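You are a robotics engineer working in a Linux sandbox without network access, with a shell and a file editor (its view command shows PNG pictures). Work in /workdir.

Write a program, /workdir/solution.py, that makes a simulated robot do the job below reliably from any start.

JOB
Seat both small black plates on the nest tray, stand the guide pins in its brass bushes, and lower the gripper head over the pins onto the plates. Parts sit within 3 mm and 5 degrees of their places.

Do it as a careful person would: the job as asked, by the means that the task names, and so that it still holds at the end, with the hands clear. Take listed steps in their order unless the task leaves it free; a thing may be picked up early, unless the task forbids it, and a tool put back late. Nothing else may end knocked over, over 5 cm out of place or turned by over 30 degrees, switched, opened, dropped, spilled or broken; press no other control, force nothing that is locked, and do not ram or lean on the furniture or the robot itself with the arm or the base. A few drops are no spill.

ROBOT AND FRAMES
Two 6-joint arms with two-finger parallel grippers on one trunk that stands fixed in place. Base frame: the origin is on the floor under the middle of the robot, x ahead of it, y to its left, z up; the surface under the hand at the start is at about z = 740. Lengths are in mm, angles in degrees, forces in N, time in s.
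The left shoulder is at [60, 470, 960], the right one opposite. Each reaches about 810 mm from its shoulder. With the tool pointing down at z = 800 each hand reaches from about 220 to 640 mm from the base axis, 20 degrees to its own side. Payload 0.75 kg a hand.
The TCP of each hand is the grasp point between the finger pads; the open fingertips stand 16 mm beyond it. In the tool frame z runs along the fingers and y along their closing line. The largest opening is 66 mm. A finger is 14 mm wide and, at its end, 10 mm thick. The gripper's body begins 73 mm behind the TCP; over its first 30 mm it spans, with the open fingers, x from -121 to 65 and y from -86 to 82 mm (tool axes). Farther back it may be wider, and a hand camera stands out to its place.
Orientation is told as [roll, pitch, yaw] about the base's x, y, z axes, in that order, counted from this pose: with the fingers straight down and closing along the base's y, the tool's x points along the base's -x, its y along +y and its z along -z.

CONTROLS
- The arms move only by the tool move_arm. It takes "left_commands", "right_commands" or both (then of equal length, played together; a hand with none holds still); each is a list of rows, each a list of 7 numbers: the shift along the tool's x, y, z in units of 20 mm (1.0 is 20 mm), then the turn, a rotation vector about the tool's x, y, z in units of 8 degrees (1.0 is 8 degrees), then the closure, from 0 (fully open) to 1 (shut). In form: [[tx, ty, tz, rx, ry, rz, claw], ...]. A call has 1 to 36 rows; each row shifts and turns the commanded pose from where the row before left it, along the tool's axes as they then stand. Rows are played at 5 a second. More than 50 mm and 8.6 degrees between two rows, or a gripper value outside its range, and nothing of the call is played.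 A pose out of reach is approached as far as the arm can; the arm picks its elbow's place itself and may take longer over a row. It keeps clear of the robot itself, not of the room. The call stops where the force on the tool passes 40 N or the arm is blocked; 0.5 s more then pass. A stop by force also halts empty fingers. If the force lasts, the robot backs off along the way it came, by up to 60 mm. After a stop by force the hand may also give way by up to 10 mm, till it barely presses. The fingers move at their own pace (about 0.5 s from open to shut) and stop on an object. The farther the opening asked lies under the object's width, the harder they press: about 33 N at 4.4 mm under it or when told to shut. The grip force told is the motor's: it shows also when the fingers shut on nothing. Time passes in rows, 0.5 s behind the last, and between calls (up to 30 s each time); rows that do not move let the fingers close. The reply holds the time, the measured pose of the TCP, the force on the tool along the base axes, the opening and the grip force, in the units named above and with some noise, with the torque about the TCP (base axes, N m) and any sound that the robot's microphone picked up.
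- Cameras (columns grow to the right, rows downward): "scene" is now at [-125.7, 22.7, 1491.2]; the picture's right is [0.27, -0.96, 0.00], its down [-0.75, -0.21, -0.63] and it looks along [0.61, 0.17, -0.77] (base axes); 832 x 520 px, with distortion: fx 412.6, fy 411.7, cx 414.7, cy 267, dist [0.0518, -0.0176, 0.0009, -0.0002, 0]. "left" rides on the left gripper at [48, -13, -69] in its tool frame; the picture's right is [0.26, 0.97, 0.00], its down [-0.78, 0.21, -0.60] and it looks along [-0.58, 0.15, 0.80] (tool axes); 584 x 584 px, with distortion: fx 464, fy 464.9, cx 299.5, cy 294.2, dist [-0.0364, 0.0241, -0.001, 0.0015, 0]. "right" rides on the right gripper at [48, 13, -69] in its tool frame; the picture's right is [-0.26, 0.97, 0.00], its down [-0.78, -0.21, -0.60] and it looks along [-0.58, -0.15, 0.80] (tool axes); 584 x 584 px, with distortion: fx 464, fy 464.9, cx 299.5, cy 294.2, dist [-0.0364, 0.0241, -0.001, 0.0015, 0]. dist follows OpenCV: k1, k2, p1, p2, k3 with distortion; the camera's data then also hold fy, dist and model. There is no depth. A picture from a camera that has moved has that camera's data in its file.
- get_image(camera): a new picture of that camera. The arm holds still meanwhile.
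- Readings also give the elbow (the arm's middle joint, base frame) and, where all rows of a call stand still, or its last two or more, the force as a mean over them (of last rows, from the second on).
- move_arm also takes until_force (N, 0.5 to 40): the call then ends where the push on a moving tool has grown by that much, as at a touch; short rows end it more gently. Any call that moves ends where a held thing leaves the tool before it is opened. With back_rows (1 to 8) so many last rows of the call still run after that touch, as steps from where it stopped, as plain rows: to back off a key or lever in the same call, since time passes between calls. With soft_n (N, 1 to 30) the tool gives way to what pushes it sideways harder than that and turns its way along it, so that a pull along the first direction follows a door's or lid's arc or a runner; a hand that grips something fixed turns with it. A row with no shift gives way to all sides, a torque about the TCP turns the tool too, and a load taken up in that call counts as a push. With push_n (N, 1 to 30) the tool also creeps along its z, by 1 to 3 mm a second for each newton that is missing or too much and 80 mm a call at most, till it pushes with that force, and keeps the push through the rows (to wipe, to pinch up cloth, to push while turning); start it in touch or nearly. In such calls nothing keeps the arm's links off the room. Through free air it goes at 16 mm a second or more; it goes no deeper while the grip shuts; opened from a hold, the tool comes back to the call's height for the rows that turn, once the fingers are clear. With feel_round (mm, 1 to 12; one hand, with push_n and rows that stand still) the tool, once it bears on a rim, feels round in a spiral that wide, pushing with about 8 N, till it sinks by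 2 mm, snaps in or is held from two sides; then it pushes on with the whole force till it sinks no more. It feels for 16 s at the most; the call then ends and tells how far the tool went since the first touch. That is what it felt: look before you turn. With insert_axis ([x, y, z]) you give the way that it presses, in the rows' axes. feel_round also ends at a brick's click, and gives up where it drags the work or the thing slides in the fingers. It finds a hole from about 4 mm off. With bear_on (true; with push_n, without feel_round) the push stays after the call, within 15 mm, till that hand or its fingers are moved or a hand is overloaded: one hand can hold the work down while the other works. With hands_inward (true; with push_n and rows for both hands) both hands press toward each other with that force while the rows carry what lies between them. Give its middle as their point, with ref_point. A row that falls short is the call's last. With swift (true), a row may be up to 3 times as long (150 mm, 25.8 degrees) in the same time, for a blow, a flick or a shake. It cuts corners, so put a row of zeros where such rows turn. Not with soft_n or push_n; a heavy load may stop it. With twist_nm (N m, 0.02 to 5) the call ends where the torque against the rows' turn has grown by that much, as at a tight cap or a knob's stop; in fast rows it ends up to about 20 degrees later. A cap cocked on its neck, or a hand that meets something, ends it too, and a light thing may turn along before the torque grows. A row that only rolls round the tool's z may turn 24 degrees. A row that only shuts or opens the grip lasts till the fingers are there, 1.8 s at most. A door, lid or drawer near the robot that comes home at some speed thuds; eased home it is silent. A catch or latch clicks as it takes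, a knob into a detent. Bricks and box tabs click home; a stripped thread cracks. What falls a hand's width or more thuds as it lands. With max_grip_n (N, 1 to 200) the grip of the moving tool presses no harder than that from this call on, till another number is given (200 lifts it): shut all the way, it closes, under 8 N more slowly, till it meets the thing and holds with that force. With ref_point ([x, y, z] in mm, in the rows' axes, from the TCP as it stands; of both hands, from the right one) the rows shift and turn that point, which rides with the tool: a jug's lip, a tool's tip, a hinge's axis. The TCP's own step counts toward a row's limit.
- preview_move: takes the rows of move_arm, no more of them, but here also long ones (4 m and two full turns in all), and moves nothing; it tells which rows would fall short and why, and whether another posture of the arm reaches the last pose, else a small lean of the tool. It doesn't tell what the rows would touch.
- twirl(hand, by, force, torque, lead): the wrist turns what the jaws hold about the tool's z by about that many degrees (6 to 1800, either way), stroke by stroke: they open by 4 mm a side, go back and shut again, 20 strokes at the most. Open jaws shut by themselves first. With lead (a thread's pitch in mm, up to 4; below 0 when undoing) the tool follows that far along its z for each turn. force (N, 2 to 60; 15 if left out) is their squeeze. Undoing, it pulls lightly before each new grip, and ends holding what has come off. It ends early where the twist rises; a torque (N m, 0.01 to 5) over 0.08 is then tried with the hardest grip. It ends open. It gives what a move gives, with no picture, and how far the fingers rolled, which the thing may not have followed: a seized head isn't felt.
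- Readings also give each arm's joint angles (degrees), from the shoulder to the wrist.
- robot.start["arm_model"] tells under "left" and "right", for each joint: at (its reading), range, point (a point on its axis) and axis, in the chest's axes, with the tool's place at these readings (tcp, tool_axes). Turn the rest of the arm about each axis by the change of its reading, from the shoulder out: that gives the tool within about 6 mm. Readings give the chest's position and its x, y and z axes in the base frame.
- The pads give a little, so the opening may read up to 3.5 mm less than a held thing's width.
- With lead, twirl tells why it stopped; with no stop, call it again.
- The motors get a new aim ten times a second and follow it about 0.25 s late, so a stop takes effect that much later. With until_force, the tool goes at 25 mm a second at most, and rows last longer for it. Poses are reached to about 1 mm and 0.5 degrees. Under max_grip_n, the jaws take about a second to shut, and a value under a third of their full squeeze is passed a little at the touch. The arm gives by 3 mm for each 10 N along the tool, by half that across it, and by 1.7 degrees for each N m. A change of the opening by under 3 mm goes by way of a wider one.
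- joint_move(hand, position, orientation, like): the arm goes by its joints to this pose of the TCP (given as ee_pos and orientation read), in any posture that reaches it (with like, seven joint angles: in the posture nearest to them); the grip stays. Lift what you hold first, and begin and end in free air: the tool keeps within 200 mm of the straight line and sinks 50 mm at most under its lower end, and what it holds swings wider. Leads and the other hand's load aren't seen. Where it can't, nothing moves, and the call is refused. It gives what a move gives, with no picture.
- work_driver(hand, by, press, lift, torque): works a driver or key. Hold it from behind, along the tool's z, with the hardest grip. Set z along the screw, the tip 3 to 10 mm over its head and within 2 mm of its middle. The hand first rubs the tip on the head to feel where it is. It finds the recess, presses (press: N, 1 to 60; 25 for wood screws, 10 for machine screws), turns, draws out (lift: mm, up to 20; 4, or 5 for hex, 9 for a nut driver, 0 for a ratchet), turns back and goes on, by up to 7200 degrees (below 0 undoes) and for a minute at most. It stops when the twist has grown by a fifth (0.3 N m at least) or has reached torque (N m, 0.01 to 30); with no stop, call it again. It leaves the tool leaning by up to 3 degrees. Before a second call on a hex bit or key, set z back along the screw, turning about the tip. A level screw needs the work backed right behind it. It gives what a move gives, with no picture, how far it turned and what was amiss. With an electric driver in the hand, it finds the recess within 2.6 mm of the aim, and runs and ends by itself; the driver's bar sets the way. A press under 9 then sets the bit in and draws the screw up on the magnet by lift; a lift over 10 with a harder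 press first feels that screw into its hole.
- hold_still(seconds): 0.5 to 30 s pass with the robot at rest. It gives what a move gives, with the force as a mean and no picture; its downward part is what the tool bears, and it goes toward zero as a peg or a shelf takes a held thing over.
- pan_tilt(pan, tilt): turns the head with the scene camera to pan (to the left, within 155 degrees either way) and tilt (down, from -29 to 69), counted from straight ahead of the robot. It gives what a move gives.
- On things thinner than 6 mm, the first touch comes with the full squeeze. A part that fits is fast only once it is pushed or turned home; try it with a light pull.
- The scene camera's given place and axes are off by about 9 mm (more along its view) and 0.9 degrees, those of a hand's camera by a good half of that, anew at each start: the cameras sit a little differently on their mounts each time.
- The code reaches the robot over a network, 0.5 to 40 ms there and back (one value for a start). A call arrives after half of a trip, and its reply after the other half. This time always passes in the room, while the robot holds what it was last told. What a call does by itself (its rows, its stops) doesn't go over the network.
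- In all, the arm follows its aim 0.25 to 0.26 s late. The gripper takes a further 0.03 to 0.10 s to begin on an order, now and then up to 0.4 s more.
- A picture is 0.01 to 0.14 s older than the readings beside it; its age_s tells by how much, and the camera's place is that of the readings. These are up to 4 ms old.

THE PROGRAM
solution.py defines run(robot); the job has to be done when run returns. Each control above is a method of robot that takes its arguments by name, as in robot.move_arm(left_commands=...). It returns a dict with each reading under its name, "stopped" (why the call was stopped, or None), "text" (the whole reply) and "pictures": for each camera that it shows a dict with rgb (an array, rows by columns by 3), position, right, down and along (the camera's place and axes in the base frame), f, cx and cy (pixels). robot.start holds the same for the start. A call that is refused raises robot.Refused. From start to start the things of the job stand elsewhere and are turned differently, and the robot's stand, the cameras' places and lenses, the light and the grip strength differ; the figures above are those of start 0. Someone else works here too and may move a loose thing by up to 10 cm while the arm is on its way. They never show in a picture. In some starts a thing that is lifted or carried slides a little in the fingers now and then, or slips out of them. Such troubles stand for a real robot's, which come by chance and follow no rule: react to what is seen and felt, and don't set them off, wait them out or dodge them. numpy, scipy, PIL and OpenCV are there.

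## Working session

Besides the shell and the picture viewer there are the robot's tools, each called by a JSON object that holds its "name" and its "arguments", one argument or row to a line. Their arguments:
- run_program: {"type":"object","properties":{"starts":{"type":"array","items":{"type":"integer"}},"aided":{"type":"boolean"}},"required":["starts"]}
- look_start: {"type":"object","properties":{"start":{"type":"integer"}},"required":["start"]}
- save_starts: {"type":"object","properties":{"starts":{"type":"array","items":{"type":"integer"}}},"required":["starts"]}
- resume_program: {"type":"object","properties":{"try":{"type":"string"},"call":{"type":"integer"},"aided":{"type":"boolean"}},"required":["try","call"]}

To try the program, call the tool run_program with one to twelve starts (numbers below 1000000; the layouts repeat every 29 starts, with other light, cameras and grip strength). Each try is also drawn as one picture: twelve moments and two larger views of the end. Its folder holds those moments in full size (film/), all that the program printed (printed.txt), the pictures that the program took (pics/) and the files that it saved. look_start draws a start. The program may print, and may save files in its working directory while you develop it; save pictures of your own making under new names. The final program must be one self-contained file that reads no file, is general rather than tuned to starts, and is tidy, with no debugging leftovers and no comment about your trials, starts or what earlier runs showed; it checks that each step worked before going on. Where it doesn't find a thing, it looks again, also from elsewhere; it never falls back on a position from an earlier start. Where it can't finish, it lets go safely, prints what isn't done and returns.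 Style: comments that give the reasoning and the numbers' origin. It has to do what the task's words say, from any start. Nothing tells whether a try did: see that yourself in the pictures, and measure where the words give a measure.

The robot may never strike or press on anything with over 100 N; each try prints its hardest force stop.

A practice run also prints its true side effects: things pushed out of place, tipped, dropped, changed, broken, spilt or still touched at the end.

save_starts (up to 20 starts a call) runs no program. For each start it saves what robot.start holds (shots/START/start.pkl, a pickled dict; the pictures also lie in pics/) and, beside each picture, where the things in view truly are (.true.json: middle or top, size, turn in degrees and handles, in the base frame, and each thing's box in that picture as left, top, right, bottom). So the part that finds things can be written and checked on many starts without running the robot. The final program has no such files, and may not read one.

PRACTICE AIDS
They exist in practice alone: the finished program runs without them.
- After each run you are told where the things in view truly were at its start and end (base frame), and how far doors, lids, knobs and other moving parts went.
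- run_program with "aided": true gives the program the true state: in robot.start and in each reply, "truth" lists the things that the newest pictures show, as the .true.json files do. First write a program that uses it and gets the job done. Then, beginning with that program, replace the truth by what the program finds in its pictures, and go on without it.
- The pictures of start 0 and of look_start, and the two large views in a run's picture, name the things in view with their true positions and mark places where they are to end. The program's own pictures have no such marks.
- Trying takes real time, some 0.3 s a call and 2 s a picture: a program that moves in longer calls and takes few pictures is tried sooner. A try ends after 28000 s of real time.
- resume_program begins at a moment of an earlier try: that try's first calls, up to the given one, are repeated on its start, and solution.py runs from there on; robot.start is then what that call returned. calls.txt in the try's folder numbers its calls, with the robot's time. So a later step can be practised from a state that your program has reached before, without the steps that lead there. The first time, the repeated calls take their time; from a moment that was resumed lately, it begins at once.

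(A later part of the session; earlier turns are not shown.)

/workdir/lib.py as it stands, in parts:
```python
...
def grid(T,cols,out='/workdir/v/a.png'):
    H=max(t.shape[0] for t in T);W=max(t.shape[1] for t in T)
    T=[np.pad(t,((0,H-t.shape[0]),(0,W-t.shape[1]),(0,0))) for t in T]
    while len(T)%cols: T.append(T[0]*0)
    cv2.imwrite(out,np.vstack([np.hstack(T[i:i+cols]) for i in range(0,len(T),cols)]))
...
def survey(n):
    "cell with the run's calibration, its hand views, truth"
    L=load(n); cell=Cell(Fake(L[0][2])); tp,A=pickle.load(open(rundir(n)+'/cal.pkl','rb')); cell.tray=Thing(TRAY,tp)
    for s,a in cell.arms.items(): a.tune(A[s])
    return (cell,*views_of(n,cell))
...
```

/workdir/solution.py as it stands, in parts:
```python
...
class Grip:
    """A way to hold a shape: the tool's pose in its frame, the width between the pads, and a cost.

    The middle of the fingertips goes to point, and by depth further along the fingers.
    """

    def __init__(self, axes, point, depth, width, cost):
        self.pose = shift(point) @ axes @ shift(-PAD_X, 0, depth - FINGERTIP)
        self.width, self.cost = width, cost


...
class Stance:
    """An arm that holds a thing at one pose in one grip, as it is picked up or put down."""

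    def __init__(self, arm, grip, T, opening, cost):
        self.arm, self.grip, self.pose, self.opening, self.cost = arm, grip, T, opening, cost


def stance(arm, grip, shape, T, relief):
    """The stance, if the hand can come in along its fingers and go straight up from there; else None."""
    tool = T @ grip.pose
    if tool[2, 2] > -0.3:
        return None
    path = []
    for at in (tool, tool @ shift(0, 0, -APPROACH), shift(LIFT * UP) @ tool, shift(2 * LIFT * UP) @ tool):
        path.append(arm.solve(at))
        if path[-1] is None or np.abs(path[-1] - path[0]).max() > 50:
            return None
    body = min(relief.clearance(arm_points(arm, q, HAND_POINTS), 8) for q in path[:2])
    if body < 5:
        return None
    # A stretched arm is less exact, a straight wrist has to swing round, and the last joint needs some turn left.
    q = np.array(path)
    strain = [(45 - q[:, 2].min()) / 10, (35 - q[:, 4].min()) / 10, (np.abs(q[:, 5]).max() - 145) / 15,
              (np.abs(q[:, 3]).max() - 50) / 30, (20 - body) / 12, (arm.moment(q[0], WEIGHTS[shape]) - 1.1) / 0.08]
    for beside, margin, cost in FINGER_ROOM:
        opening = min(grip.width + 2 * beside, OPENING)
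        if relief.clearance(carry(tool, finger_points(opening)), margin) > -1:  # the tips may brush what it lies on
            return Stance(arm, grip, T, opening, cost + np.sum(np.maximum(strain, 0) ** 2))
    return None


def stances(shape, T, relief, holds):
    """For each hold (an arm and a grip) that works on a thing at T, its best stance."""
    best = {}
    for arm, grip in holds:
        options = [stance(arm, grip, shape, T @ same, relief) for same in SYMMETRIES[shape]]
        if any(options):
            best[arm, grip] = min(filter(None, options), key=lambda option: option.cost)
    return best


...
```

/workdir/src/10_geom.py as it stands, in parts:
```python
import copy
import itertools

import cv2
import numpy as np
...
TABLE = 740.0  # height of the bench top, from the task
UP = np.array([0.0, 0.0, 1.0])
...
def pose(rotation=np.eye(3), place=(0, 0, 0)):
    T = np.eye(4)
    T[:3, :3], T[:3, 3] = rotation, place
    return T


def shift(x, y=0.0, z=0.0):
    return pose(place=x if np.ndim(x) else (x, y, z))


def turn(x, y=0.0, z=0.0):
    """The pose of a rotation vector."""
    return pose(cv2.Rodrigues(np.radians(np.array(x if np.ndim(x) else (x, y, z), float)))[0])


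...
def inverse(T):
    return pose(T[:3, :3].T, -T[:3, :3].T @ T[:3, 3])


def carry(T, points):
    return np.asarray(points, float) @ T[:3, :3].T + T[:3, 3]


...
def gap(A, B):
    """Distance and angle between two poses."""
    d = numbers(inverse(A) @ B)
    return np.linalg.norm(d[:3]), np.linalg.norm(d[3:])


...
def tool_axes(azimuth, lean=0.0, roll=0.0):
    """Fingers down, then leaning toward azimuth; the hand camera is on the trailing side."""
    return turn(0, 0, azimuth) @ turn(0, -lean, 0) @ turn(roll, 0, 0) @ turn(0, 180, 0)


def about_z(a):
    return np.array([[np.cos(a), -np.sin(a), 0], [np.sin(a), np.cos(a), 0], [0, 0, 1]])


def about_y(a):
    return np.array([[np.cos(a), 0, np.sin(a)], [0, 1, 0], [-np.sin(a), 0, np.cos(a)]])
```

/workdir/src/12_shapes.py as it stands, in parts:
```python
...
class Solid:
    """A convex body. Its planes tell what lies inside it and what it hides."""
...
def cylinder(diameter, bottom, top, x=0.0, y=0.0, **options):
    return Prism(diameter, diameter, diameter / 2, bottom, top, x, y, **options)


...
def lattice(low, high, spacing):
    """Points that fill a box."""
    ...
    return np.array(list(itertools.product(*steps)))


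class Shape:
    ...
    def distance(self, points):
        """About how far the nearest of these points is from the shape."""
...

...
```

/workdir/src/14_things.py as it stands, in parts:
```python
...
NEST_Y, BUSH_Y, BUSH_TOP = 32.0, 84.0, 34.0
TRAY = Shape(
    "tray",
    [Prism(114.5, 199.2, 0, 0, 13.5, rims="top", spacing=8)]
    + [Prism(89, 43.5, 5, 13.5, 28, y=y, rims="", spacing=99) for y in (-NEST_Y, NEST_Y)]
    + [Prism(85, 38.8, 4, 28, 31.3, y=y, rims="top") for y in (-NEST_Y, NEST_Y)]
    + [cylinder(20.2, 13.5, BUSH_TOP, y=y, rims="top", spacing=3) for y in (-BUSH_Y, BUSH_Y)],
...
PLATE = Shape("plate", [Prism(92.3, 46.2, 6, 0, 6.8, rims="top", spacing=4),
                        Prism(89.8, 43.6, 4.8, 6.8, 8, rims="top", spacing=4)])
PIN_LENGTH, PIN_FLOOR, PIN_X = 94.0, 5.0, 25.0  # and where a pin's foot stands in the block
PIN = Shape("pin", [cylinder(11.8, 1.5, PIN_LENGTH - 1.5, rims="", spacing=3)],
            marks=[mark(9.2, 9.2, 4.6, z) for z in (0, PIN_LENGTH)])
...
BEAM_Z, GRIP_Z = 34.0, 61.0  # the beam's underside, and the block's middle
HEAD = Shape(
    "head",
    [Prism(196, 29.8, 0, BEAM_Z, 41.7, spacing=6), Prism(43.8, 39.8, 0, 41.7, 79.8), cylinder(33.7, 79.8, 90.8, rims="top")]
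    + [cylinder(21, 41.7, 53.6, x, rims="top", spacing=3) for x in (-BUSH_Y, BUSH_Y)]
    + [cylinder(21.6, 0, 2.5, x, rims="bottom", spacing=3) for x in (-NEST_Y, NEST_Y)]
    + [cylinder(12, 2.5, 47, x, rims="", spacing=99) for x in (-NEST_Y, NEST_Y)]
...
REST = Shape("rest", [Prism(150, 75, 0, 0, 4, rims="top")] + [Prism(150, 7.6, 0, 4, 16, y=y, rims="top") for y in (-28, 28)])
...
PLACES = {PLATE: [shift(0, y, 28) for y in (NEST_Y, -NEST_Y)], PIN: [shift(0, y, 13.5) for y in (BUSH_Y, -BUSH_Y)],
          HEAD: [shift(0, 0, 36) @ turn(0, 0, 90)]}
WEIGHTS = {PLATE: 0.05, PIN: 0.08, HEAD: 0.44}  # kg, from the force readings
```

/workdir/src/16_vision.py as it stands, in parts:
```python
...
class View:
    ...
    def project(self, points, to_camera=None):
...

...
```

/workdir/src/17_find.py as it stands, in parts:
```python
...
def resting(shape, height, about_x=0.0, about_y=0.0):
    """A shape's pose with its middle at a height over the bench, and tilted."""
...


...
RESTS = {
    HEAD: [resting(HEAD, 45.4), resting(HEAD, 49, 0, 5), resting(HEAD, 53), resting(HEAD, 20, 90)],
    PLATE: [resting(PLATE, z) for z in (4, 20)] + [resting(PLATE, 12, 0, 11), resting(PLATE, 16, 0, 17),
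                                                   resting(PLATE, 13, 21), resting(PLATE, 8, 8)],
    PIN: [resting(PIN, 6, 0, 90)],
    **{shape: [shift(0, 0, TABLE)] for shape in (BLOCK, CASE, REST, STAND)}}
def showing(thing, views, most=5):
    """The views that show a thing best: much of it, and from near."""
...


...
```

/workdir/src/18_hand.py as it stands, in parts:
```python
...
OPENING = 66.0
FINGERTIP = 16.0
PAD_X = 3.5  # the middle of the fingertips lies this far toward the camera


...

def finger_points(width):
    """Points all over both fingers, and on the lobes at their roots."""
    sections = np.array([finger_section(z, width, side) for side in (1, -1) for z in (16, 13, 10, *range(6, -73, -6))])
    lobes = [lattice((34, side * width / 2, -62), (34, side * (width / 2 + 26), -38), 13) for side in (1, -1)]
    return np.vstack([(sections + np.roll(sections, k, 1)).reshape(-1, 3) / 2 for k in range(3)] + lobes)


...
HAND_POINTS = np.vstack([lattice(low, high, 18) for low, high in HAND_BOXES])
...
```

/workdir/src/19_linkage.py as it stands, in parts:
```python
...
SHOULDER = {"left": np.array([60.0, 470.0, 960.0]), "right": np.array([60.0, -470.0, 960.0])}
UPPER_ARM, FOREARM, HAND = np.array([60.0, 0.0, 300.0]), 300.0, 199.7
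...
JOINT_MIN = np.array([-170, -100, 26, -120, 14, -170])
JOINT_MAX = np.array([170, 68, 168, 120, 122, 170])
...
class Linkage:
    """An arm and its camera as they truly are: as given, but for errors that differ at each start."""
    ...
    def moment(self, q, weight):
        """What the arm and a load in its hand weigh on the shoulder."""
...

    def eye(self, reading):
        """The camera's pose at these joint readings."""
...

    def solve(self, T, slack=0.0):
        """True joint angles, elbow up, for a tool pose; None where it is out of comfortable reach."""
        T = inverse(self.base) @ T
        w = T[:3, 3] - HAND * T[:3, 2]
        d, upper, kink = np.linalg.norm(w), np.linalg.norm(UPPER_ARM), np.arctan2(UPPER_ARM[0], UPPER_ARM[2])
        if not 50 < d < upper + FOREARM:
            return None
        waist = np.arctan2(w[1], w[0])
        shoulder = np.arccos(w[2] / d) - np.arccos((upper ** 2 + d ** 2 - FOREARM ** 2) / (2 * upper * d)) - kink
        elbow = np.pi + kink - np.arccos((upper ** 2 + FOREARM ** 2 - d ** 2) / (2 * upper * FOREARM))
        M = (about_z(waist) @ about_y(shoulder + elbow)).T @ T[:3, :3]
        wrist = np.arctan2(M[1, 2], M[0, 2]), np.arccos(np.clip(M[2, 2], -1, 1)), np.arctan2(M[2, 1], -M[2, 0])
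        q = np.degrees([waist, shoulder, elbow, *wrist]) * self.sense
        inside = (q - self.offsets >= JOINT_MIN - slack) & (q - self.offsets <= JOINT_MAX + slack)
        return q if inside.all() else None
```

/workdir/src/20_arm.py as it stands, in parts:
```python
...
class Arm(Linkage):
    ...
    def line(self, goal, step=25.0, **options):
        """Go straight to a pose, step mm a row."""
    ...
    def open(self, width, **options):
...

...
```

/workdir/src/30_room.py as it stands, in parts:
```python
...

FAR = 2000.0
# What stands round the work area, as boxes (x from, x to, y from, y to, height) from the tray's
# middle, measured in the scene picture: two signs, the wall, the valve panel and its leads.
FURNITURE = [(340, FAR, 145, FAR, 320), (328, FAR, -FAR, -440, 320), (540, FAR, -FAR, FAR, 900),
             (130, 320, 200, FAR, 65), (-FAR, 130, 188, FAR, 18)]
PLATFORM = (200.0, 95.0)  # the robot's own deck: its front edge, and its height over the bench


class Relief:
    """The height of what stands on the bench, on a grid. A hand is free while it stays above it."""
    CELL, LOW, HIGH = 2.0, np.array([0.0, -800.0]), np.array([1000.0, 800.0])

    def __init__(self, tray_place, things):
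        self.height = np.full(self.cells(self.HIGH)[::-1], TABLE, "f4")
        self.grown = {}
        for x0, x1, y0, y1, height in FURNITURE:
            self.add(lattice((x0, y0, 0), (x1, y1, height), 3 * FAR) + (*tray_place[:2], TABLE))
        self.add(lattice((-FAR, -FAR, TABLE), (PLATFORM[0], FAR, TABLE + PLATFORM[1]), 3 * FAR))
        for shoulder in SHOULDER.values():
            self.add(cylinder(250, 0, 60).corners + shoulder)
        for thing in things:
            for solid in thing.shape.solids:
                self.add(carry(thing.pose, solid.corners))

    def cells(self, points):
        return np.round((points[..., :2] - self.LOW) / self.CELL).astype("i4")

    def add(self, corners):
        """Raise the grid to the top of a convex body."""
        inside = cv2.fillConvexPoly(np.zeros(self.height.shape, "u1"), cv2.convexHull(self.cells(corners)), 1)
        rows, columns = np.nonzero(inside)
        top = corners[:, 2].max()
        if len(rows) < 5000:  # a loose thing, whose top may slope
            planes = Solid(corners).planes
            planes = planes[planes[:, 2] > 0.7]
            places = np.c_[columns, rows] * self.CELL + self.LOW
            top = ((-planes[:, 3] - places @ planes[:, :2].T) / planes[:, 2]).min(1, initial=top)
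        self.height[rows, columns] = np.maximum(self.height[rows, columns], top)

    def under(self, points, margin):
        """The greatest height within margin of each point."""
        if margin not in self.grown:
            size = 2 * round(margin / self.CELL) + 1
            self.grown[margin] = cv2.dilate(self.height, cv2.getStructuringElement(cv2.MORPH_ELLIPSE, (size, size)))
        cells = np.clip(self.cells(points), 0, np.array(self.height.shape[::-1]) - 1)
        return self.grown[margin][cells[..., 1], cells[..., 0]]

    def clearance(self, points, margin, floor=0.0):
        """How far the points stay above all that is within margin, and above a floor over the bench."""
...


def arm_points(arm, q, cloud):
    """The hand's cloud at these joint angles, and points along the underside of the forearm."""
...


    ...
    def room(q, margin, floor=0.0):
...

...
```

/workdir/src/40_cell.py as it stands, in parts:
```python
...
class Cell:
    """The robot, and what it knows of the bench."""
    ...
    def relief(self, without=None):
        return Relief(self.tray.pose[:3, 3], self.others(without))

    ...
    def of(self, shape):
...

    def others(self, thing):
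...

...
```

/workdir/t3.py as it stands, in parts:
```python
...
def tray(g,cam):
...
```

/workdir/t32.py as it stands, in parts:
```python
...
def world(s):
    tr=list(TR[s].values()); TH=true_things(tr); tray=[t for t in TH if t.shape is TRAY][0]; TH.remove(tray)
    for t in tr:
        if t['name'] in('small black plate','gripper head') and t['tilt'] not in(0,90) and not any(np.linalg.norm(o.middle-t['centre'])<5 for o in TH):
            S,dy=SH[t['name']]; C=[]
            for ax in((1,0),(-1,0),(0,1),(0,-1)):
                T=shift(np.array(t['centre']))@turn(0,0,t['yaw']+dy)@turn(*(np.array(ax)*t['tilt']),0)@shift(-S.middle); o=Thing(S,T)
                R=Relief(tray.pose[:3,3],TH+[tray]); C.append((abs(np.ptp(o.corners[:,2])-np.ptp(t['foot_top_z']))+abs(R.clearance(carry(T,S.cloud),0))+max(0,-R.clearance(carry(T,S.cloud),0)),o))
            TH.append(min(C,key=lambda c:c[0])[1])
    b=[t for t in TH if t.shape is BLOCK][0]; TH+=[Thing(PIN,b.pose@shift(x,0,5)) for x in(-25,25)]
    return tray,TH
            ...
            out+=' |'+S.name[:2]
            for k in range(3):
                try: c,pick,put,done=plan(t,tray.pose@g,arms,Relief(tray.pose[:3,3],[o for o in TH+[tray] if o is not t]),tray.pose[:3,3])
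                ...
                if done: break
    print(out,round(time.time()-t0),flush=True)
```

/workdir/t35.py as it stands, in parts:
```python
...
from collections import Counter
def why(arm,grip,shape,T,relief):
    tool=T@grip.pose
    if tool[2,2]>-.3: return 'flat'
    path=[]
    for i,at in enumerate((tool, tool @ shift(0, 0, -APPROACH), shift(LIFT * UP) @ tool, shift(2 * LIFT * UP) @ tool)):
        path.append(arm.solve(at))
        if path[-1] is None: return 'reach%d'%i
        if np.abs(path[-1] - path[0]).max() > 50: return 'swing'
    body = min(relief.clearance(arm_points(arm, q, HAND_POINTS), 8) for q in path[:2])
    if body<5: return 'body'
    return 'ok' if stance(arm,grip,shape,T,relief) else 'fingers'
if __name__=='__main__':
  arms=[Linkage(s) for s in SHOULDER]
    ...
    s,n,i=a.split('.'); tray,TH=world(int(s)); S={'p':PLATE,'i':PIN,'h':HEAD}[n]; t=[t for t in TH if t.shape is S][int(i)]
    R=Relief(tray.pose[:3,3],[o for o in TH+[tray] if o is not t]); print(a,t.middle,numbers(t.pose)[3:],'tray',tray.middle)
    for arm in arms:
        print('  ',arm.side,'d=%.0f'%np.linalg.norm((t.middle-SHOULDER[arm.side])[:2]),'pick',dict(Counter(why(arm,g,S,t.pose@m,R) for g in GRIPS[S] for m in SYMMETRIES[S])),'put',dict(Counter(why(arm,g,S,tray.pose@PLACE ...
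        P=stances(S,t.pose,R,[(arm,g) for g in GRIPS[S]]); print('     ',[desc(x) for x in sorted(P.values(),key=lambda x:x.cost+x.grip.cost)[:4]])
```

View /workdir/v/a.png

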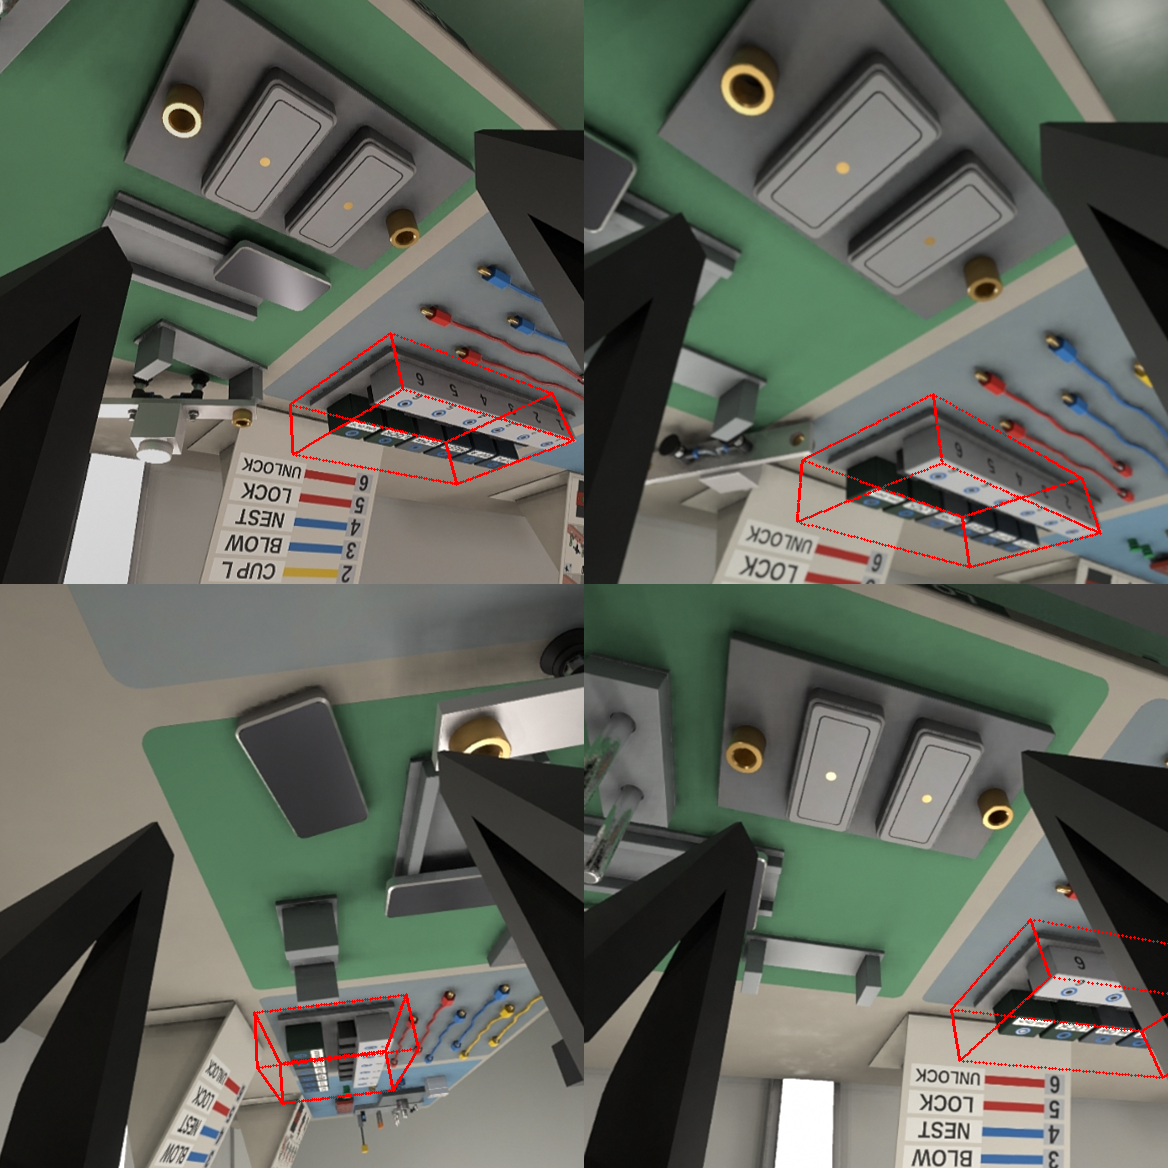

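```bash
cd /workdir && python3 - <<'E'
def sub(f,a,b,n=1):
    s=open(f).read(); assert s.count(a)>=1,(f,a); open(f,'w').write(s.replace(a,b) if n==0 else s.replace(a,b,n))
# hand
sub('src/18_hand.py',"PAD_X = 3.5  # the middle of the fingertips lies this far toward the camera\n","PAD = 7.5  # half a pad's width, from touching the bench with the hand leaning either way\n")
sub('src/18_hand.py','''    """Points all over both fingers, and on the lobes at their roots."""''','''    """Points all over both fingers, on their pads, and on the lobes at their roots."""''')
sub('src/18_hand.py','''    return np.vstack([(sections + np.roll(sections, k, 1)).reshape(-1, 3) / 2 for k in range(3)] + lobes)''',
'''    pads = [lattice((-PAD, side * width / 2, 4), (0, side * (width / 2 + 2), FINGERTIP), 4) for side in (1, -1)]
    return np.vstack([(sections + np.roll(sections, k, 1)).reshape(-1, 3) / 2 for k in range(3)] + lobes + pads)''')
sub('src/18_hand.py','def finger_points(width):','@functools.lru_cache\ndef finger_points(width):')
sub('src/10_geom.py','import copy\n','import copy\nimport functools\n')
# room
s=open('src/30_room.py').read()
a=s.index('FAR = 2000.0'); b=s.index('    def under(self')
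s=s[:a]+'''FAR = 2000.0
# What stands round the work area, as boxes (x from, x to, y from, y to, height) from the tray's middle,
# measured in the pictures: the wall, a sign on the right, the valve panel and its leads.
BOXES = [(540, FAR, -FAR, FAR, 900), (328, FAR, -FAR, -440, 320), (130, 320, 200, FAR, 65), (-FAR, 130, 188, FAR, 18)]
SIGN = [(x, y, z) for x, z in ((328, 0), (528, 330), (FAR, 330), (FAR, 0)) for y in (143, FAR)]  # it leans back
PLATFORM = (200.0, 95.0)  # the robot's own deck: its front edge, and its height over the bench


def furniture(tray):
    """The fixed things, as the corners of convex bodies."""
    bodies = [lattice((x0, y0, 0), (x1, y1, height), 3 * FAR) for x0, x1, y0, y1, height in BOXES] + [np.array(SIGN)]
    return ([body + (*tray.pose[:2, 3], TABLE) for body in bodies]
            + [lattice((-FAR, -FAR, TABLE), (PLATFORM[0], FAR, TABLE + PLATFORM[1]), 3 * FAR)]
            + [cylinder(250, 0, 60).corners + shoulder for shoulder in SHOULDER.values()])


class Relief:
    """The height of what stands on the bench, on a grid. A hand is free while it stays above it."""
    CELL, LOW, HIGH = 2.0, np.array([0.0, -800.0]), np.array([1000.0, 800.0])

    def __init__(self, things, bodies=()):
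        self.height = np.full(self.cells(self.HIGH)[::-1], TABLE, "f4")
        self.grown = {}
        for corners in [carry(thing.pose, solid.corners) for thing in things for solid in thing.shape.solids] + list(bodies):
            self.add(corners)

    def cells(self, points):
        return np.round((points[..., :2] - self.LOW) / self.CELL).astype("i4")

    def add(self, corners):
        """Raise the grid to the top of a convex body."""
        inside = cv2.fillConvexPoly(np.zeros(self.height.shape, "u1"), cv2.convexHull(self.cells(corners)), 1)
        rows, columns = np.nonzero(inside)
        planes = Solid(corners).planes
        planes = planes[planes[:, 2] > 0.5]
        places = np.c_[columns, rows] * self.CELL + self.LOW
        top = ((-planes[:, 3] - places @ planes[:, :2].T) / planes[:, 2]).min(1, initial=corners[:, 2].max())
        self.height[rows, columns] = np.maximum(self.height[rows, columns], top)

'''+s[b:]
open('src/30_room.py','w').write(s)
sub('src/40_cell.py',"Relief(self.tray.pose[:3, 3], self.others(without))","Relief(self.others(without), furniture(self.tray))")
E
cat > src/35_plan.py <<'E'


# ---------------------------------------------------------------- choosing a grip, a hand and a way

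LIFT = 45.0  # how far a thing goes straight up: out of its hole, and over its neighbours
REGRIP = 6.0  # what it counts, beside the costs of grips and stances, to put a thing down and take it anew


class Grip:
    """A way to hold a shape: the tool's pose in its frame, the width between the pads, and a cost.

    A rough grip only serves to fetch a thing that no good one can reach.
    """

    def __init__(self, shape, T, width, cost=0.0, rough=False):
        self.shape, self.pose, self.width, self.cost, self.rough = shape, T, width, cost, rough
        points = carry(inverse(T), shape.cloud)
        between = (np.abs(points[:, :2]) < (20, 45)).all(1)
        self.overlap = FINGERTIP + 5 - points[between, 2].min(initial=FINGERTIP)  # back so far, the tips are clear of it
        self.approach = self.overlap + 35  # and from here the hand has a last look

    def fits(self):
        hand = np.vstack([HAND_POINTS, finger_points(self.width + 8)])
        return all(self.shape.distance(carry(self.pose @ shift(0, 0, -back), hand)) > 1.5 for back in (0, 10, 20, 30))


def tips_at(point, axes, depth=0.0):
    """The tool's pose with the middle of the fingertips at point, or by depth past it."""
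    return shift(point) @ axes @ shift(0, 0, depth - FINGERTIP)


def plate_grips():
    """Across the plate, with the pads' lower corner near its underside, or past it where there is room.

    Far off the hand has to lean the way that the arm points, and so may have to take a plate askew.
    """
    def at(along, height, lean, skew=0):
        tilt = np.radians(lean)
        return tips_at((along + PAD * np.tan(tilt), 0, height + PAD * abs(np.sin(tilt))), tool_axes(skew, lean))

    for lean, along, height in itertools.product((0, 12, 24, 34, 43, -12, -24, -33, -40), range(-32, 33, 16), (-4, 0.5, 2.5)):
        yield Grip(PLATE, at(along, height, lean), 46, (lean / 25) ** 2 + (along / 20) ** 2 + max(height + 1, 0) ** 2 / 8)
    for lean, along, skew in itertools.product((24, 34, 43, -33, -40), range(-32, 33, 8), (-24, -16, -8, 8, 16, 24)):
        width = 46 / np.cos(np.radians(skew)) + 2 * PAD * abs(np.tan(np.radians(skew)))
        yield Grip(PLATE, at(along, 0.5, lean, skew), width, 4 + (lean / 25) ** 2 + (along / 20) ** 2 + (skew / 8) ** 2, True)


def pin_grips():
    """From above and deep, which holds it in line. Only a pin that lies is taken at a slant by the very tips."""
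    for lean, height in itertools.product((0, 12, 24, 36, -12, -24, -36), (48, 62, 76)):
        yield Grip(PIN, tips_at((0, 0, height), tool_axes(0, lean), 14), 12, (lean / 25) ** 2 + (height - 48) / 14)
    for lean in (50, 60, 70, 90, -50, -60, -70, -90):
        yield Grip(PIN, tips_at((0, 0, 52), tool_axes(0, lean), 1), 12, 3 + (lean / 40) ** 2)


def head_grips():
    """By its block: across the beam or, as is needed to stand it up when it lies on its side, along the beam.

    Far off it is taken from knob to beam, or by a round part, which lets the hand come from any side.
    """
    for lean in (0, 12, 24, 34, 44, -12, -24, -34, -44):
        yield Grip(HEAD, tips_at((0, 0, GRIP_Z), tool_axes(0, lean), 12), 40, (lean / 25) ** 2)
    for lean in (0, 15, 30, 45, 52, 60, 75, 90, -15, -30, -45, -52, -60, -75, -90):
        yield Grip(HEAD, tips_at((0, 0, GRIP_Z + 7), tool_axes(90, lean), 10), 44, 1 + (lean / 40) ** 2)
    for lean in (0, 15, 30, 38, 45, 52, -15, -30, -38, -45):
        yield Grip(HEAD, tips_at((0, 0, 62.4), turn(90, 0, 0) @ tool_axes(0, lean), 8), 57, 3 + (lean / 30) ** 2, True)
    for spin, lean in itertools.product(range(0, 180, 20), (20, 30, 40, -20, -30, -40)):
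        height = 81 + PAD * abs(np.sin(np.radians(lean)))
        yield Grip(HEAD, tips_at((0, 0, height), tool_axes(spin, lean)), 34, 12 + (lean / 30) ** 2, True)
    for spin, lean in itertools.product(range(45, 136, 15), (90, 100, 110, 120, -90, -100, -110, -120)):
        for side in (1, -1):
            yield Grip(HEAD, tips_at((side * NEST_Y, 0, 21), tool_axes(spin, lean), 7), 12, 12 + ((spin - 90) / 25) ** 2, True)


GRIPS = {shape: list(filter(Grip.fits, grips))
         for shape, grips in ((PLATE, plate_grips()), (PIN, pin_grips()), (HEAD, head_grips()))}
# The turns that leave a shape as it is.
SYMMETRIES = {PLATE: [turn(0, 0, 0), turn(0, 0, 180)], HEAD: [turn(0, 0, 0), turn(0, 0, 180)],
              PIN: [end @ turn(0, 0, spin) for end in (np.eye(4), shift(0, 0, PIN_LENGTH) @ turn(180, 0, 0))
                    for spin in range(0, 360, 15)]}
# Room beside each finger, and beside that to the next thing, with what each pair costs.
FINGER_ROOM = [(8, 6, 0.0), (6, 4, 0.5), (4.5, 2, 1.5), (3.5, 0, 4.0)]


class Stance:
    """An arm that holds a thing at one pose in one grip, as it is picked up or put down."""

    def __init__(self, arm, grip, T, opening, cost):
        self.arm, self.grip, self.pose, self.opening, self.cost = arm, grip, T, opening, cost


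def stance(arm, grip, T, relief):
    """The stance, if the hand can come in along its fingers and go straight up from there; else None."""
    tool = T @ grip.pose
    if tool[2, 2] > -0.3:
        return None
    path = []
    for back, up in ((0, 0), (grip.approach, 0), (0, LIFT), (0, 1.5 * LIFT)):
        path.append(arm.solve(pose(tool[:3, :3], tool[:3, 3] - back * tool[:3, 2] + up * UP)))
        if path[-1] is None or np.abs(path[-1] - path[0]).max() > 50:
            return None
    for beside, margin, cost in FINGER_ROOM:
        opening = min(grip.width + 2 * beside, OPENING)
        if relief.clearance(carry(tool, finger_points(opening)), margin) > -1:  # the tips may brush what it lies on
            break
    else:
        return None
    body = min(relief.clearance(arm_points(arm, q, HAND_POINTS), 8) for q in path[:2])
    # A stretched arm is less exact, a straight wrist has to swing round, and no joint should be near its end.
    least, most = np.min(path, 0), np.abs(path).max(0)
    strain = [(45 - least[2]) / 10, (35 - least[4]) / 10, (most[1] - 64) / 3, (most[5] - 145) / 15, (most[3] - 50) / 30,
              (20 - body) / 12, (arm.moment(path[0], WEIGHTS[grip.shape]) - 1.1) / 0.08]
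    return Stance(arm, grip, T, opening, cost + np.sum(np.maximum(strain, 0) ** 2)) if body > 5 else None


def stances(T, relief, holds):
    """For each hold (an arm and a grip) that works on a thing at T, its best stance."""
    best = {}
    for arm, grip in holds:
        options = [stance(arm, grip, T @ same, relief) for same in SYMMETRIES[grip.shape]]
        if any(options):
            best[arm, grip] = min(filter(None, options), key=lambda option: option.cost)
    return best


class Plan:
    """The cheapest way to bring a shape to a goal, with new grips on the way where no one grip serves both ends."""

    def __init__(self, shape, goal, arms, relief, tray):
        self.shape, self.goal, self.relief, self.tray = shape, goal, relief, tray
        self.holds = list(itertools.product(arms, GRIPS[shape]))
        self.direct = True  # whether the thing may go straight to the goal

    def free_spots(self):
        """Poses on the bare bench where the thing can be left."""
        rests = {PLATE: [resting(PLATE, 4)], PIN: RESTS[PIN], HEAD: [resting(HEAD, 45.4), resting(HEAD, 20, 90)]}[self.shape]
        for x, y, yaw, rest in itertools.product(range(-60, 300, 30), range(-120, 400, 30), range(0, 360, 30), rests):
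            T = shift(self.tray.pose[0, 3] + x, y, 0) @ turn(0, 0, yaw) @ rest
            points = carry(T, self.shape.cloud)
            on_bench = points[:, 0].min() > self.tray.pose[0, 3] - 85
            if (yaw < 180 or abs(T[2, 1]) > 0.5) and on_bench and self.relief.under(points, 12).max() <= TABLE:
                yield T

    @functools.cached_property
    def spots(self):
        """The free spots, cheapest first, each after what it costs to get from there to the goal."""
        holds = [hold for hold in self.holds if not hold[1].rough]
        onward = {hold: put.cost for hold, put in stances(self.goal, self.relief, holds).items()}
        tables = [(T, stances(T, self.relief, holds)) for T in self.free_spots()]
        for _ in range(2):
            costs = [REGRIP + gap(T, self.goal)[0] / 300
                     + min((hold[1].cost + pick.cost + onward.get(hold, np.inf) for hold, pick in table.items()), default=np.inf)
                     for T, table in tables]
            for cost, (_, table) in zip(costs, tables):
                for hold, put in table.items():
                    onward[hold] = min(onward.get(hold, np.inf), put.cost + cost)
        return sorted(((cost, T) for cost, (T, _) in zip(costs, tables) if cost < np.inf), key=lambda spot: spot[0])

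    def put(self, hold, limit=np.inf, regrip=True):
        """The best stance to put the thing down in, with the cost of all that follows; None if none is under limit."""
        best = stances(self.goal, self.relief, [hold]).get(hold) if self.direct and not hold[1].rough else None
        if best:
            best.final, limit = True, min(limit, best.cost)
        for cost, T in self.spots if regrip and limit > REGRIP + 1 else ():
            if cost >= limit:
                break
            put = stances(T, self.relief, [hold]).get(hold)
            if put and put.cost + cost < limit:
                best = put
                best.final, best.cost = False, put.cost + cost
                limit = best.cost
        return best if best and best.cost <= limit else None

    def pick(self, T, regrip=True):
        """The cost of the whole way from the pose T, and the stance to pick the thing up in."""
        picks = sorted(stances(T, self.relief, self.holds).values(), key=lambda pick: pick.grip.cost + pick.cost)
        least, best = np.inf, None
        for further in (False, True) if regrip else (False,):
            for pick in picks:
                cost = pick.grip.cost + pick.cost
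                put = self.put((pick.arm, pick.grip), least - cost, further) if cost < least else None
                if put:
                    least, best = cost + put.cost, pick
        return least, best
E
python3 - <<'E'
s=open('/workdir/t32.py').read()
s=s.replace("Relief(tray.pose[:3,3],TH+[tray])","Relief(TH+[tray],furniture(tray))")
a=s.index("            for k in range(3):"); b=s.index("    print(out")
s=s[:a]+'''            P=Plan(S,tray.pose@g,arms,Relief([o for o in TH+[tray] if o is not t],furniture(tray)),tray)
            for k in range(4):
                c,pick=P.pick(t.pose)
                if not pick: out+=' FAIL'; break
                put=P.put((pick.arm,pick.grip)); done=put.final
                out+=' %s%.0f'%(pick.arm.side[0],c)+('' if done else str(put.pose[:2,3].astype(int)))+('' if c<8 else '(w%d g%.0f+%.0f)'%(pick.grip.width,pick.grip.cost,pick.cost)); t.pose=put.pose
                if done: break
'''+s[b:]
open('/workdir/t32.py','w').write(s)
E
(python3 t32.py 6 9 10 11 12 13 15 > v/o1.txt &  python3 t32.py 16 17 18 20 25 27 28 24 > v/o2.txt; wait); cat v/o1.txt v/o2.txt
```

```text
{'plate': 377, 'pin': 29, 'head': 93}
6 |pl FAIL |pl r1 |pi l0 |pi r0 |he l0 9
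9 |pl l0 |pl l1 |pi l0 |pi l0 |he FAIL 4
10 |pl FAIL |pl l2 |pi l0 |pi r0 |he FAIL 23
11 |pl r16[525  30](w46 g5+0) l2 |pl r15[525   0](w46 g4+0) l4 |pi l0 |pi l0 |he l24[525 375](w57 g3+2) l10[435 330](w44 g3+0) l0 45
12 |pl l0 |pl l4 |pi l0 |pi l0 |he l8 7
13 |pl l3 |pl r16[435 150](w46 g6+2) l1 |pi l0 |pi l0 |he l8 50
15 |pl l0 |pl l25[485 180](w57 g16+1) l1 |pi l0 |pi l0 |he l0 26
{'plate': 377, 'pin': 29, 'head': 93}
16 |pl FAIL |pl r4 |pi l0 |pi r0 |he l0 9
17 |pl l0 |pl r15[ 435 -120](w46 g0+0) l8 |pi l0 |pi l0 |he l7 47
18 |pl r16[ 465 -120](w46 g3+0) l6 |pl r13[ 465 -120](w46 g1+0) l5 |pi l0 |pi l0 |he l8 134
20 |pl r11[495 -90](w46 g1+0) l4 |pl l3 |pi l0 |pi r0 |he l8 40
25 |pl l0 |pl l18[465 150](w48 g9+1) l1 |pi l0 |pi l0 |he r5 32
27 |pl l0 |pl r1 |pi l0 |pi r0 |he l5 5
28 |pl l0 |pl r4 |pi l2 |pi r0 |he FAIL 4
24 |pl l1 |pl l4 |pi l0 |pi l0 |he l17[630 210](w44 g5+0) l5 9
```

```bash
cd /workdir && cat > t36.py <<'E'
# map of spots: t36.py layout.shape.idx
from t35 import *
arms=[Linkage(s) for s in SHOULDER]; OUT=[]
for a in sys.argv[1:]:
    s,n,i=a.split('.'); tray,TH=world(int(s)); S={'p':PLATE,'i':PIN,'h':HEAD}[n]; t=[t for t in TH if t.shape is S][int(i)]
    R=Relief([o for o in TH+[tray] if o is not t],furniture(tray)); P=Plan(S,tray.pose@PLACES[S][0],arms,R,tray)
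    im=cv2.cvtColor(np.clip((R.height-740)*3+40*(R.height>740),0,255).astype('u1'),cv2.COLOR_GRAY2BGR); im=cv2.resize(im,None,fx=2,fy=2)
    px=lambda p:(int(p[0]),int(p[1]+800))
    cv2.polylines(im,[cv2.convexHull(np.array([px(c) for c in t.corners]))],True,(0,255,255))
    for T in P.free_spots():
        ok=[bool(stances(T,R,[(arm,g) for g in GRIPS[S] if not g.rough and g.pose[2,3]>11][::1 if S is HEAD else 2])) for arm in arms]
        m=carry(T,S.middle); cv2.line(im,px(m-T[:3,0]*10),px(m+T[:3,0]*10),{(0,0):(70,70,70),(1,0):(255,100,0),(0,1):(0,0,255),(1,1):(0,255,0)}[tuple(map(int,ok))])
    OUT.append(np.ascontiguousarray(im[450:1250,180:800].transpose(1,0,2)[::-1,::-1]))
grid(OUT,2)
E
python3 t36.py 6.p.0 17.p.1
```

```text
{'plate': 377, 'pin': 29, 'head': 93}
```

View /workdir/v/a.png

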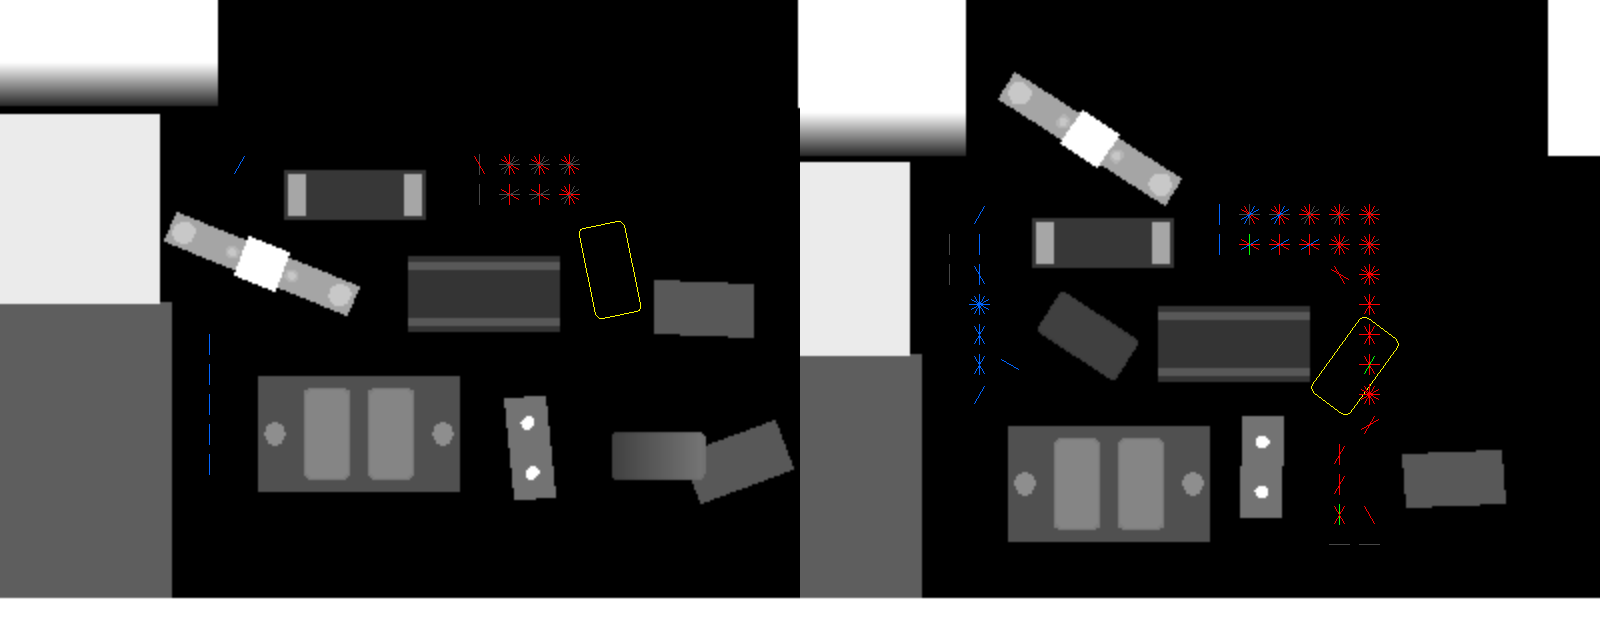

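```bash
cd /workdir && cat > sub.py <<'E'
def sub(f,a,b,n=1):
    f='/workdir/src/'+f if '/' not in f else f
    s=open(f).read(); assert s.count(a)>=1,(f,a); open(f,'w').write(s.replace(a,b) if n==0 else s.replace(a,b,n))
def between(f,a,b,new):
    f='/workdir/src/'+f if '/' not in f else f
    s=open(f).read(); i=s.index(a); j=s.index(b,i) if b else len(s); open(f,'w').write(s[:i]+new+s[j:])
E
python3 - <<'E'
from sub import *
between('19_linkage.py','    def solve(self',None,'''    def solve(self, T, slack=0.0):
        """True joint angles, elbow up, for a tool pose; None where it is out of comfortable reach."""
        x, y, z = ((T[:3, 3] - HAND * T[:3, 2] - self.base[:3, 3]) @ self.base[:3, :3]).tolist()
        d, upper, kink = math.hypot(x, y, z), math.hypot(*UPPER_ARM), math.atan2(UPPER_ARM[0], UPPER_ARM[2])
        if not 50 < d < upper + FOREARM:
            return None
        waist = math.atan2(y, x)
        shoulder = math.acos(z / d) - math.acos((upper ** 2 + d ** 2 - FOREARM ** 2) / (2 * upper * d)) - kink
        elbow = math.pi + kink - math.acos((upper ** 2 + FOREARM ** 2 - d ** 2) / (2 * upper * FOREARM))
        M = (self.base[:3, :3] @ about_z(waist) @ about_y(shoulder + elbow)).T @ T[:3, :3]
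        wrist = math.atan2(M[1, 2], M[0, 2]), math.acos(min(max(M[2, 2], -1), 1)), math.atan2(M[2, 1], -M[2, 0])
        q = np.degrees([waist, shoulder, elbow, *wrist]) * self.sense
        inside = (q - self.offsets >= JOINT_MIN - slack) & (q - self.offsets <= JOINT_MAX + slack)
        return q if inside.all() else None
''')
sub('10_geom.py','import itertools\n','import itertools\nimport math\n')
sub('10_geom.py','''    return np.array([[np.cos(a), -np.sin(a), 0], [np.sin(a), np.cos(a), 0], [0, 0, 1]])''','''    return np.array([[math.cos(a), -math.sin(a), 0], [math.sin(a), math.cos(a), 0], [0, 0, 1]])''')
sub('10_geom.py','''    return np.array([[np.cos(a), 0, np.sin(a)], [0, 1, 0], [-np.sin(a), 0, np.cos(a)]])''','''    return np.array([[math.cos(a), 0, math.sin(a)], [0, 1, 0], [-math.sin(a), 0, math.cos(a)]])''')
between('35_plan.py','    def __init__(self, shape, goal, arms','    @functools.cached_property','''    def __init__(self, shape, goal, arms, others, tray):
        self.shape, self.goal, self.others, self.tray = shape, goal, others, tray
        self.relief = Relief(others, furniture(tray))
        self.holds = list(itertools.product(arms, GRIPS[shape]))
        self.direct = True  # whether the thing may go straight to the goal

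    def free_spots(self):
        """Poses where the thing can be left: on the bench, or a plate also across the tray's bosses or the rest's ribs."""
        props = Relief([thing for thing in self.others if self.shape is PLATE and thing.shape in (TRAY, REST)])
        rests = {PLATE: [resting(PLATE, 4)], PIN: [resting(PIN, 6, 0, 90)],
                 HEAD: [resting(HEAD, 45.4), resting(HEAD, 20, 90), resting(HEAD, 20, -90)]}[self.shape]
        for x, y, yaw, rest in itertools.product(range(-32, 300, 32), range(-256, 161, 32), range(0, 180, 30), rests):
            T = shift(*self.tray.pose[:2, 3] + (x, y), 0) @ turn(0, 0, yaw) @ rest
            points = carry(T, self.shape.cloud)
            ground = props.under(points, 2)
            borne = points[ground > ground.max() - 0.5, :2] - carry(T, self.shape.middle)[:2]
            firm = all((borne @ about_z(a)[:2, 0]).max() > 5 for a in np.radians(range(0, 360, 15)))
            points[:, 2] = ground.max() + np.maximum(points[:, 2] - TABLE - 10, 0)  # what overhangs does so by 10 mm
            if firm and points[:, 0].min() > self.tray.pose[0, 3] - 85 and self.relief.clearance(points, 10) > -0.5:
                yield shift(0, 0, ground.max() - TABLE) @ T

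''')
sub('/workdir/t32.py',"Relief([o for o in TH+[tray] if o is not t],furniture(tray)),tray)","[o for o in TH+[tray] if o is not t],tray)")
sub('/workdir/t32.py',"str(put.pose[:2,3].astype(int))","str((carry(put.pose,S.middle)-tray.pose[:3,3]).astype(int))")
sub('/workdir/t36.py',"arms,R,tray)","arms,[o for o in TH+[tray] if o is not t],tray)")
sub('/workdir/t35.py',"R=Relief([o for o in TH+[tray] if o is not t])" if 0 else "Relief(tray.pose[:3,3],[o for o in TH+[tray] if o is not t])","Relief([o for o in TH+[tray] if o is not t],furniture(tray))")
between('/workdir/t35.py','def why','if __name__','''def why(arm,grip,shape,T,relief):
    tool=T@grip.pose
    if tool[2,2]>-.3: return 'flat'
    path=[]
    for i,at in enumerate((tool, tool @ shift(0, 0, -grip.approach), shift(LIFT * UP) @ tool, shift(1.5 * LIFT * UP) @ tool)):
        path.append(arm.solve(at))
        if path[-1] is None: return 'reach%d'%i
        if np.abs(path[-1] - path[0]).max() > 50: return 'swing'
    body = min(relief.clearance(arm_points(arm, q, HAND_POINTS), 8) for q in path[:2])
    if body<5: return 'body%d'%grip.width
    return ('ok' if stance(arm,grip,T,relief) else 'fingers')+'%d'%grip.width
''')
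sub('/workdir/t35.py',"P=stances(S,t.pose","P=stances(t.pose")
E
(python3 t32.py 6 10 11 13 > v/o1.txt &  python3 t32.py 16 17 18 20 > v/o2.txt; wait); cat v/o1.txt v/o2.txt; python3 t35.py 9.h.0 10.h.0 28.h.0; python3 - <<'E'
from lib import *
from collections import Counter
print(Counter(g.width for g in GRIPS[HEAD]))
E
```

```text
{'plate': 377, 'pin': 29, 'head': 93}
6 |pl r7[-32 -32  35] l0 |pl r2 |pi l0 |pi r0 |he l0 44
10 |pl r7[  0 -32  35] l0 |pl l3 |pi l0 |pi r0 |he FAIL 43
11 |pl r12[128 -96  20](w46 g5+0) l0 |pl r10[ 128 -192   20](w46 g2+0) l1 |pi l0 |pi l0 |he l15[128 128  20](w57 g3+2) l2 67
13 |pl l3 |pl r12[128 -96  20](w46 g3+2) l0 |pi l0 |pi l0 |he l8 62
{'plate': 377, 'pin': 29, 'head': 93}
16 |pl r14[  0 -32  35](w48 g7+1) l0 |pl r4 |pi l0 |pi r0 |he l0 47
17 |pl l0 |pl r8[ 128 -128   20](w46 g1+0) l1 |pi l0 |pi l0 |he l7 51
18 |pl r10[-32   0  35](w46 g3+0) l0 |pl r8[ 128 -128   20](w46 g1+0) l1 |pi l0 |pi l0 |he l8 149
20 |pl r7[ 96 -96  20] l0 |pl l3 |pi l0 |pi r0 |he l8 54
{'plate': 377, 'pin': 29, 'head': 93}
9.h.0 [710. 132. 760.] [  23.32 -114.64 -114.64] tray [365. 190. 757.]
   left d=733 pick {'flat': 105, 'reach0': 81} put {'ok40': 18, 'ok44': 15, 'reach1': 4, 'flat': 146, 'body44': 3}
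      []
   right d=886 pick {'flat': 105, 'reach0': 81} put {'reach0': 40, 'flat': 146}
      []
10.h.0 [696. 201. 760.] [ 88.31 -20.39 -20.39] tray [365.  90. 757.]
   left d=691 pick {'flat': 105, 'reach0': 75, 'body12': 6} put {'ok40': 14, 'reach1': 4, 'reach0': 6, 'ok44': 13, 'flat': 146, 'body44': 3}
      []
   right d=925 pick {'flat': 105, 'reach0': 81} put {'reach0': 26, 'ok40': 5, 'body40': 1, 'reach2': 2, 'ok44': 3, 'flat': 146, 'body44': 3}
      []
28.h.0 [708. 197. 760.] [ 87.28 -25.85 -25.85] tray [365.  90. 757.]
   left d=703 pick {'flat': 105, 'reach0': 76, 'body57': 2, 'body12': 3} put {'ok40': 14, 'reach1': 4, 'reach0': 6, 'ok44': 13, 'flat': 146, 'body44': 3}
      []
   right d=930 pick {'flat': 105, 'reach0': 81} put {'reach0': 26, 'ok40': 6, 'reach2': 2, 'ok44': 3, 'flat': 146, 'body44': 3}
      []
Counter({12: 62, 44: 15, 40: 9, 57: 7})
```

```bash
cd /workdir && python3 - <<'E'
from lib import *
T=[]
for n in ['13.9','13.10','13.24','14.26']:
    cell,V,tr=survey(n); cell.survey=None
    import builtins; builtins.note=lambda *a:0
    Cell.survey(cell,V); h=cell.of(HEAD)[0]
    W=[v for v in showing(h,V,9)]
    W=sorted(W,key=lambda v:carry(inverse(h.pose),v.camera[:3,3])[2]*.5+np.linalg.norm(v.camera[:3,3]-h.middle))[:2]
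    for v in W:
        c=v.project(carry(h.pose,(0,0,35))); s=np.linalg.norm(v.camera[:3,3]-h.middle)/464*2.3
        M=np.array([[s,0,230-s*c[0]],[0,s,230-s*c[1]]]); im=cv2.warpAffine(v.rgb[...,::-1],M,(460,460),flags=cv2.INTER_CUBIC); im=(255*(im/255.)**.7).astype('u1'); cv2.putText(im,n,(3,16),0,.6,(0,255,255),2); T.append(im)
grid(T,4)
E
```

```text
(no output)
```

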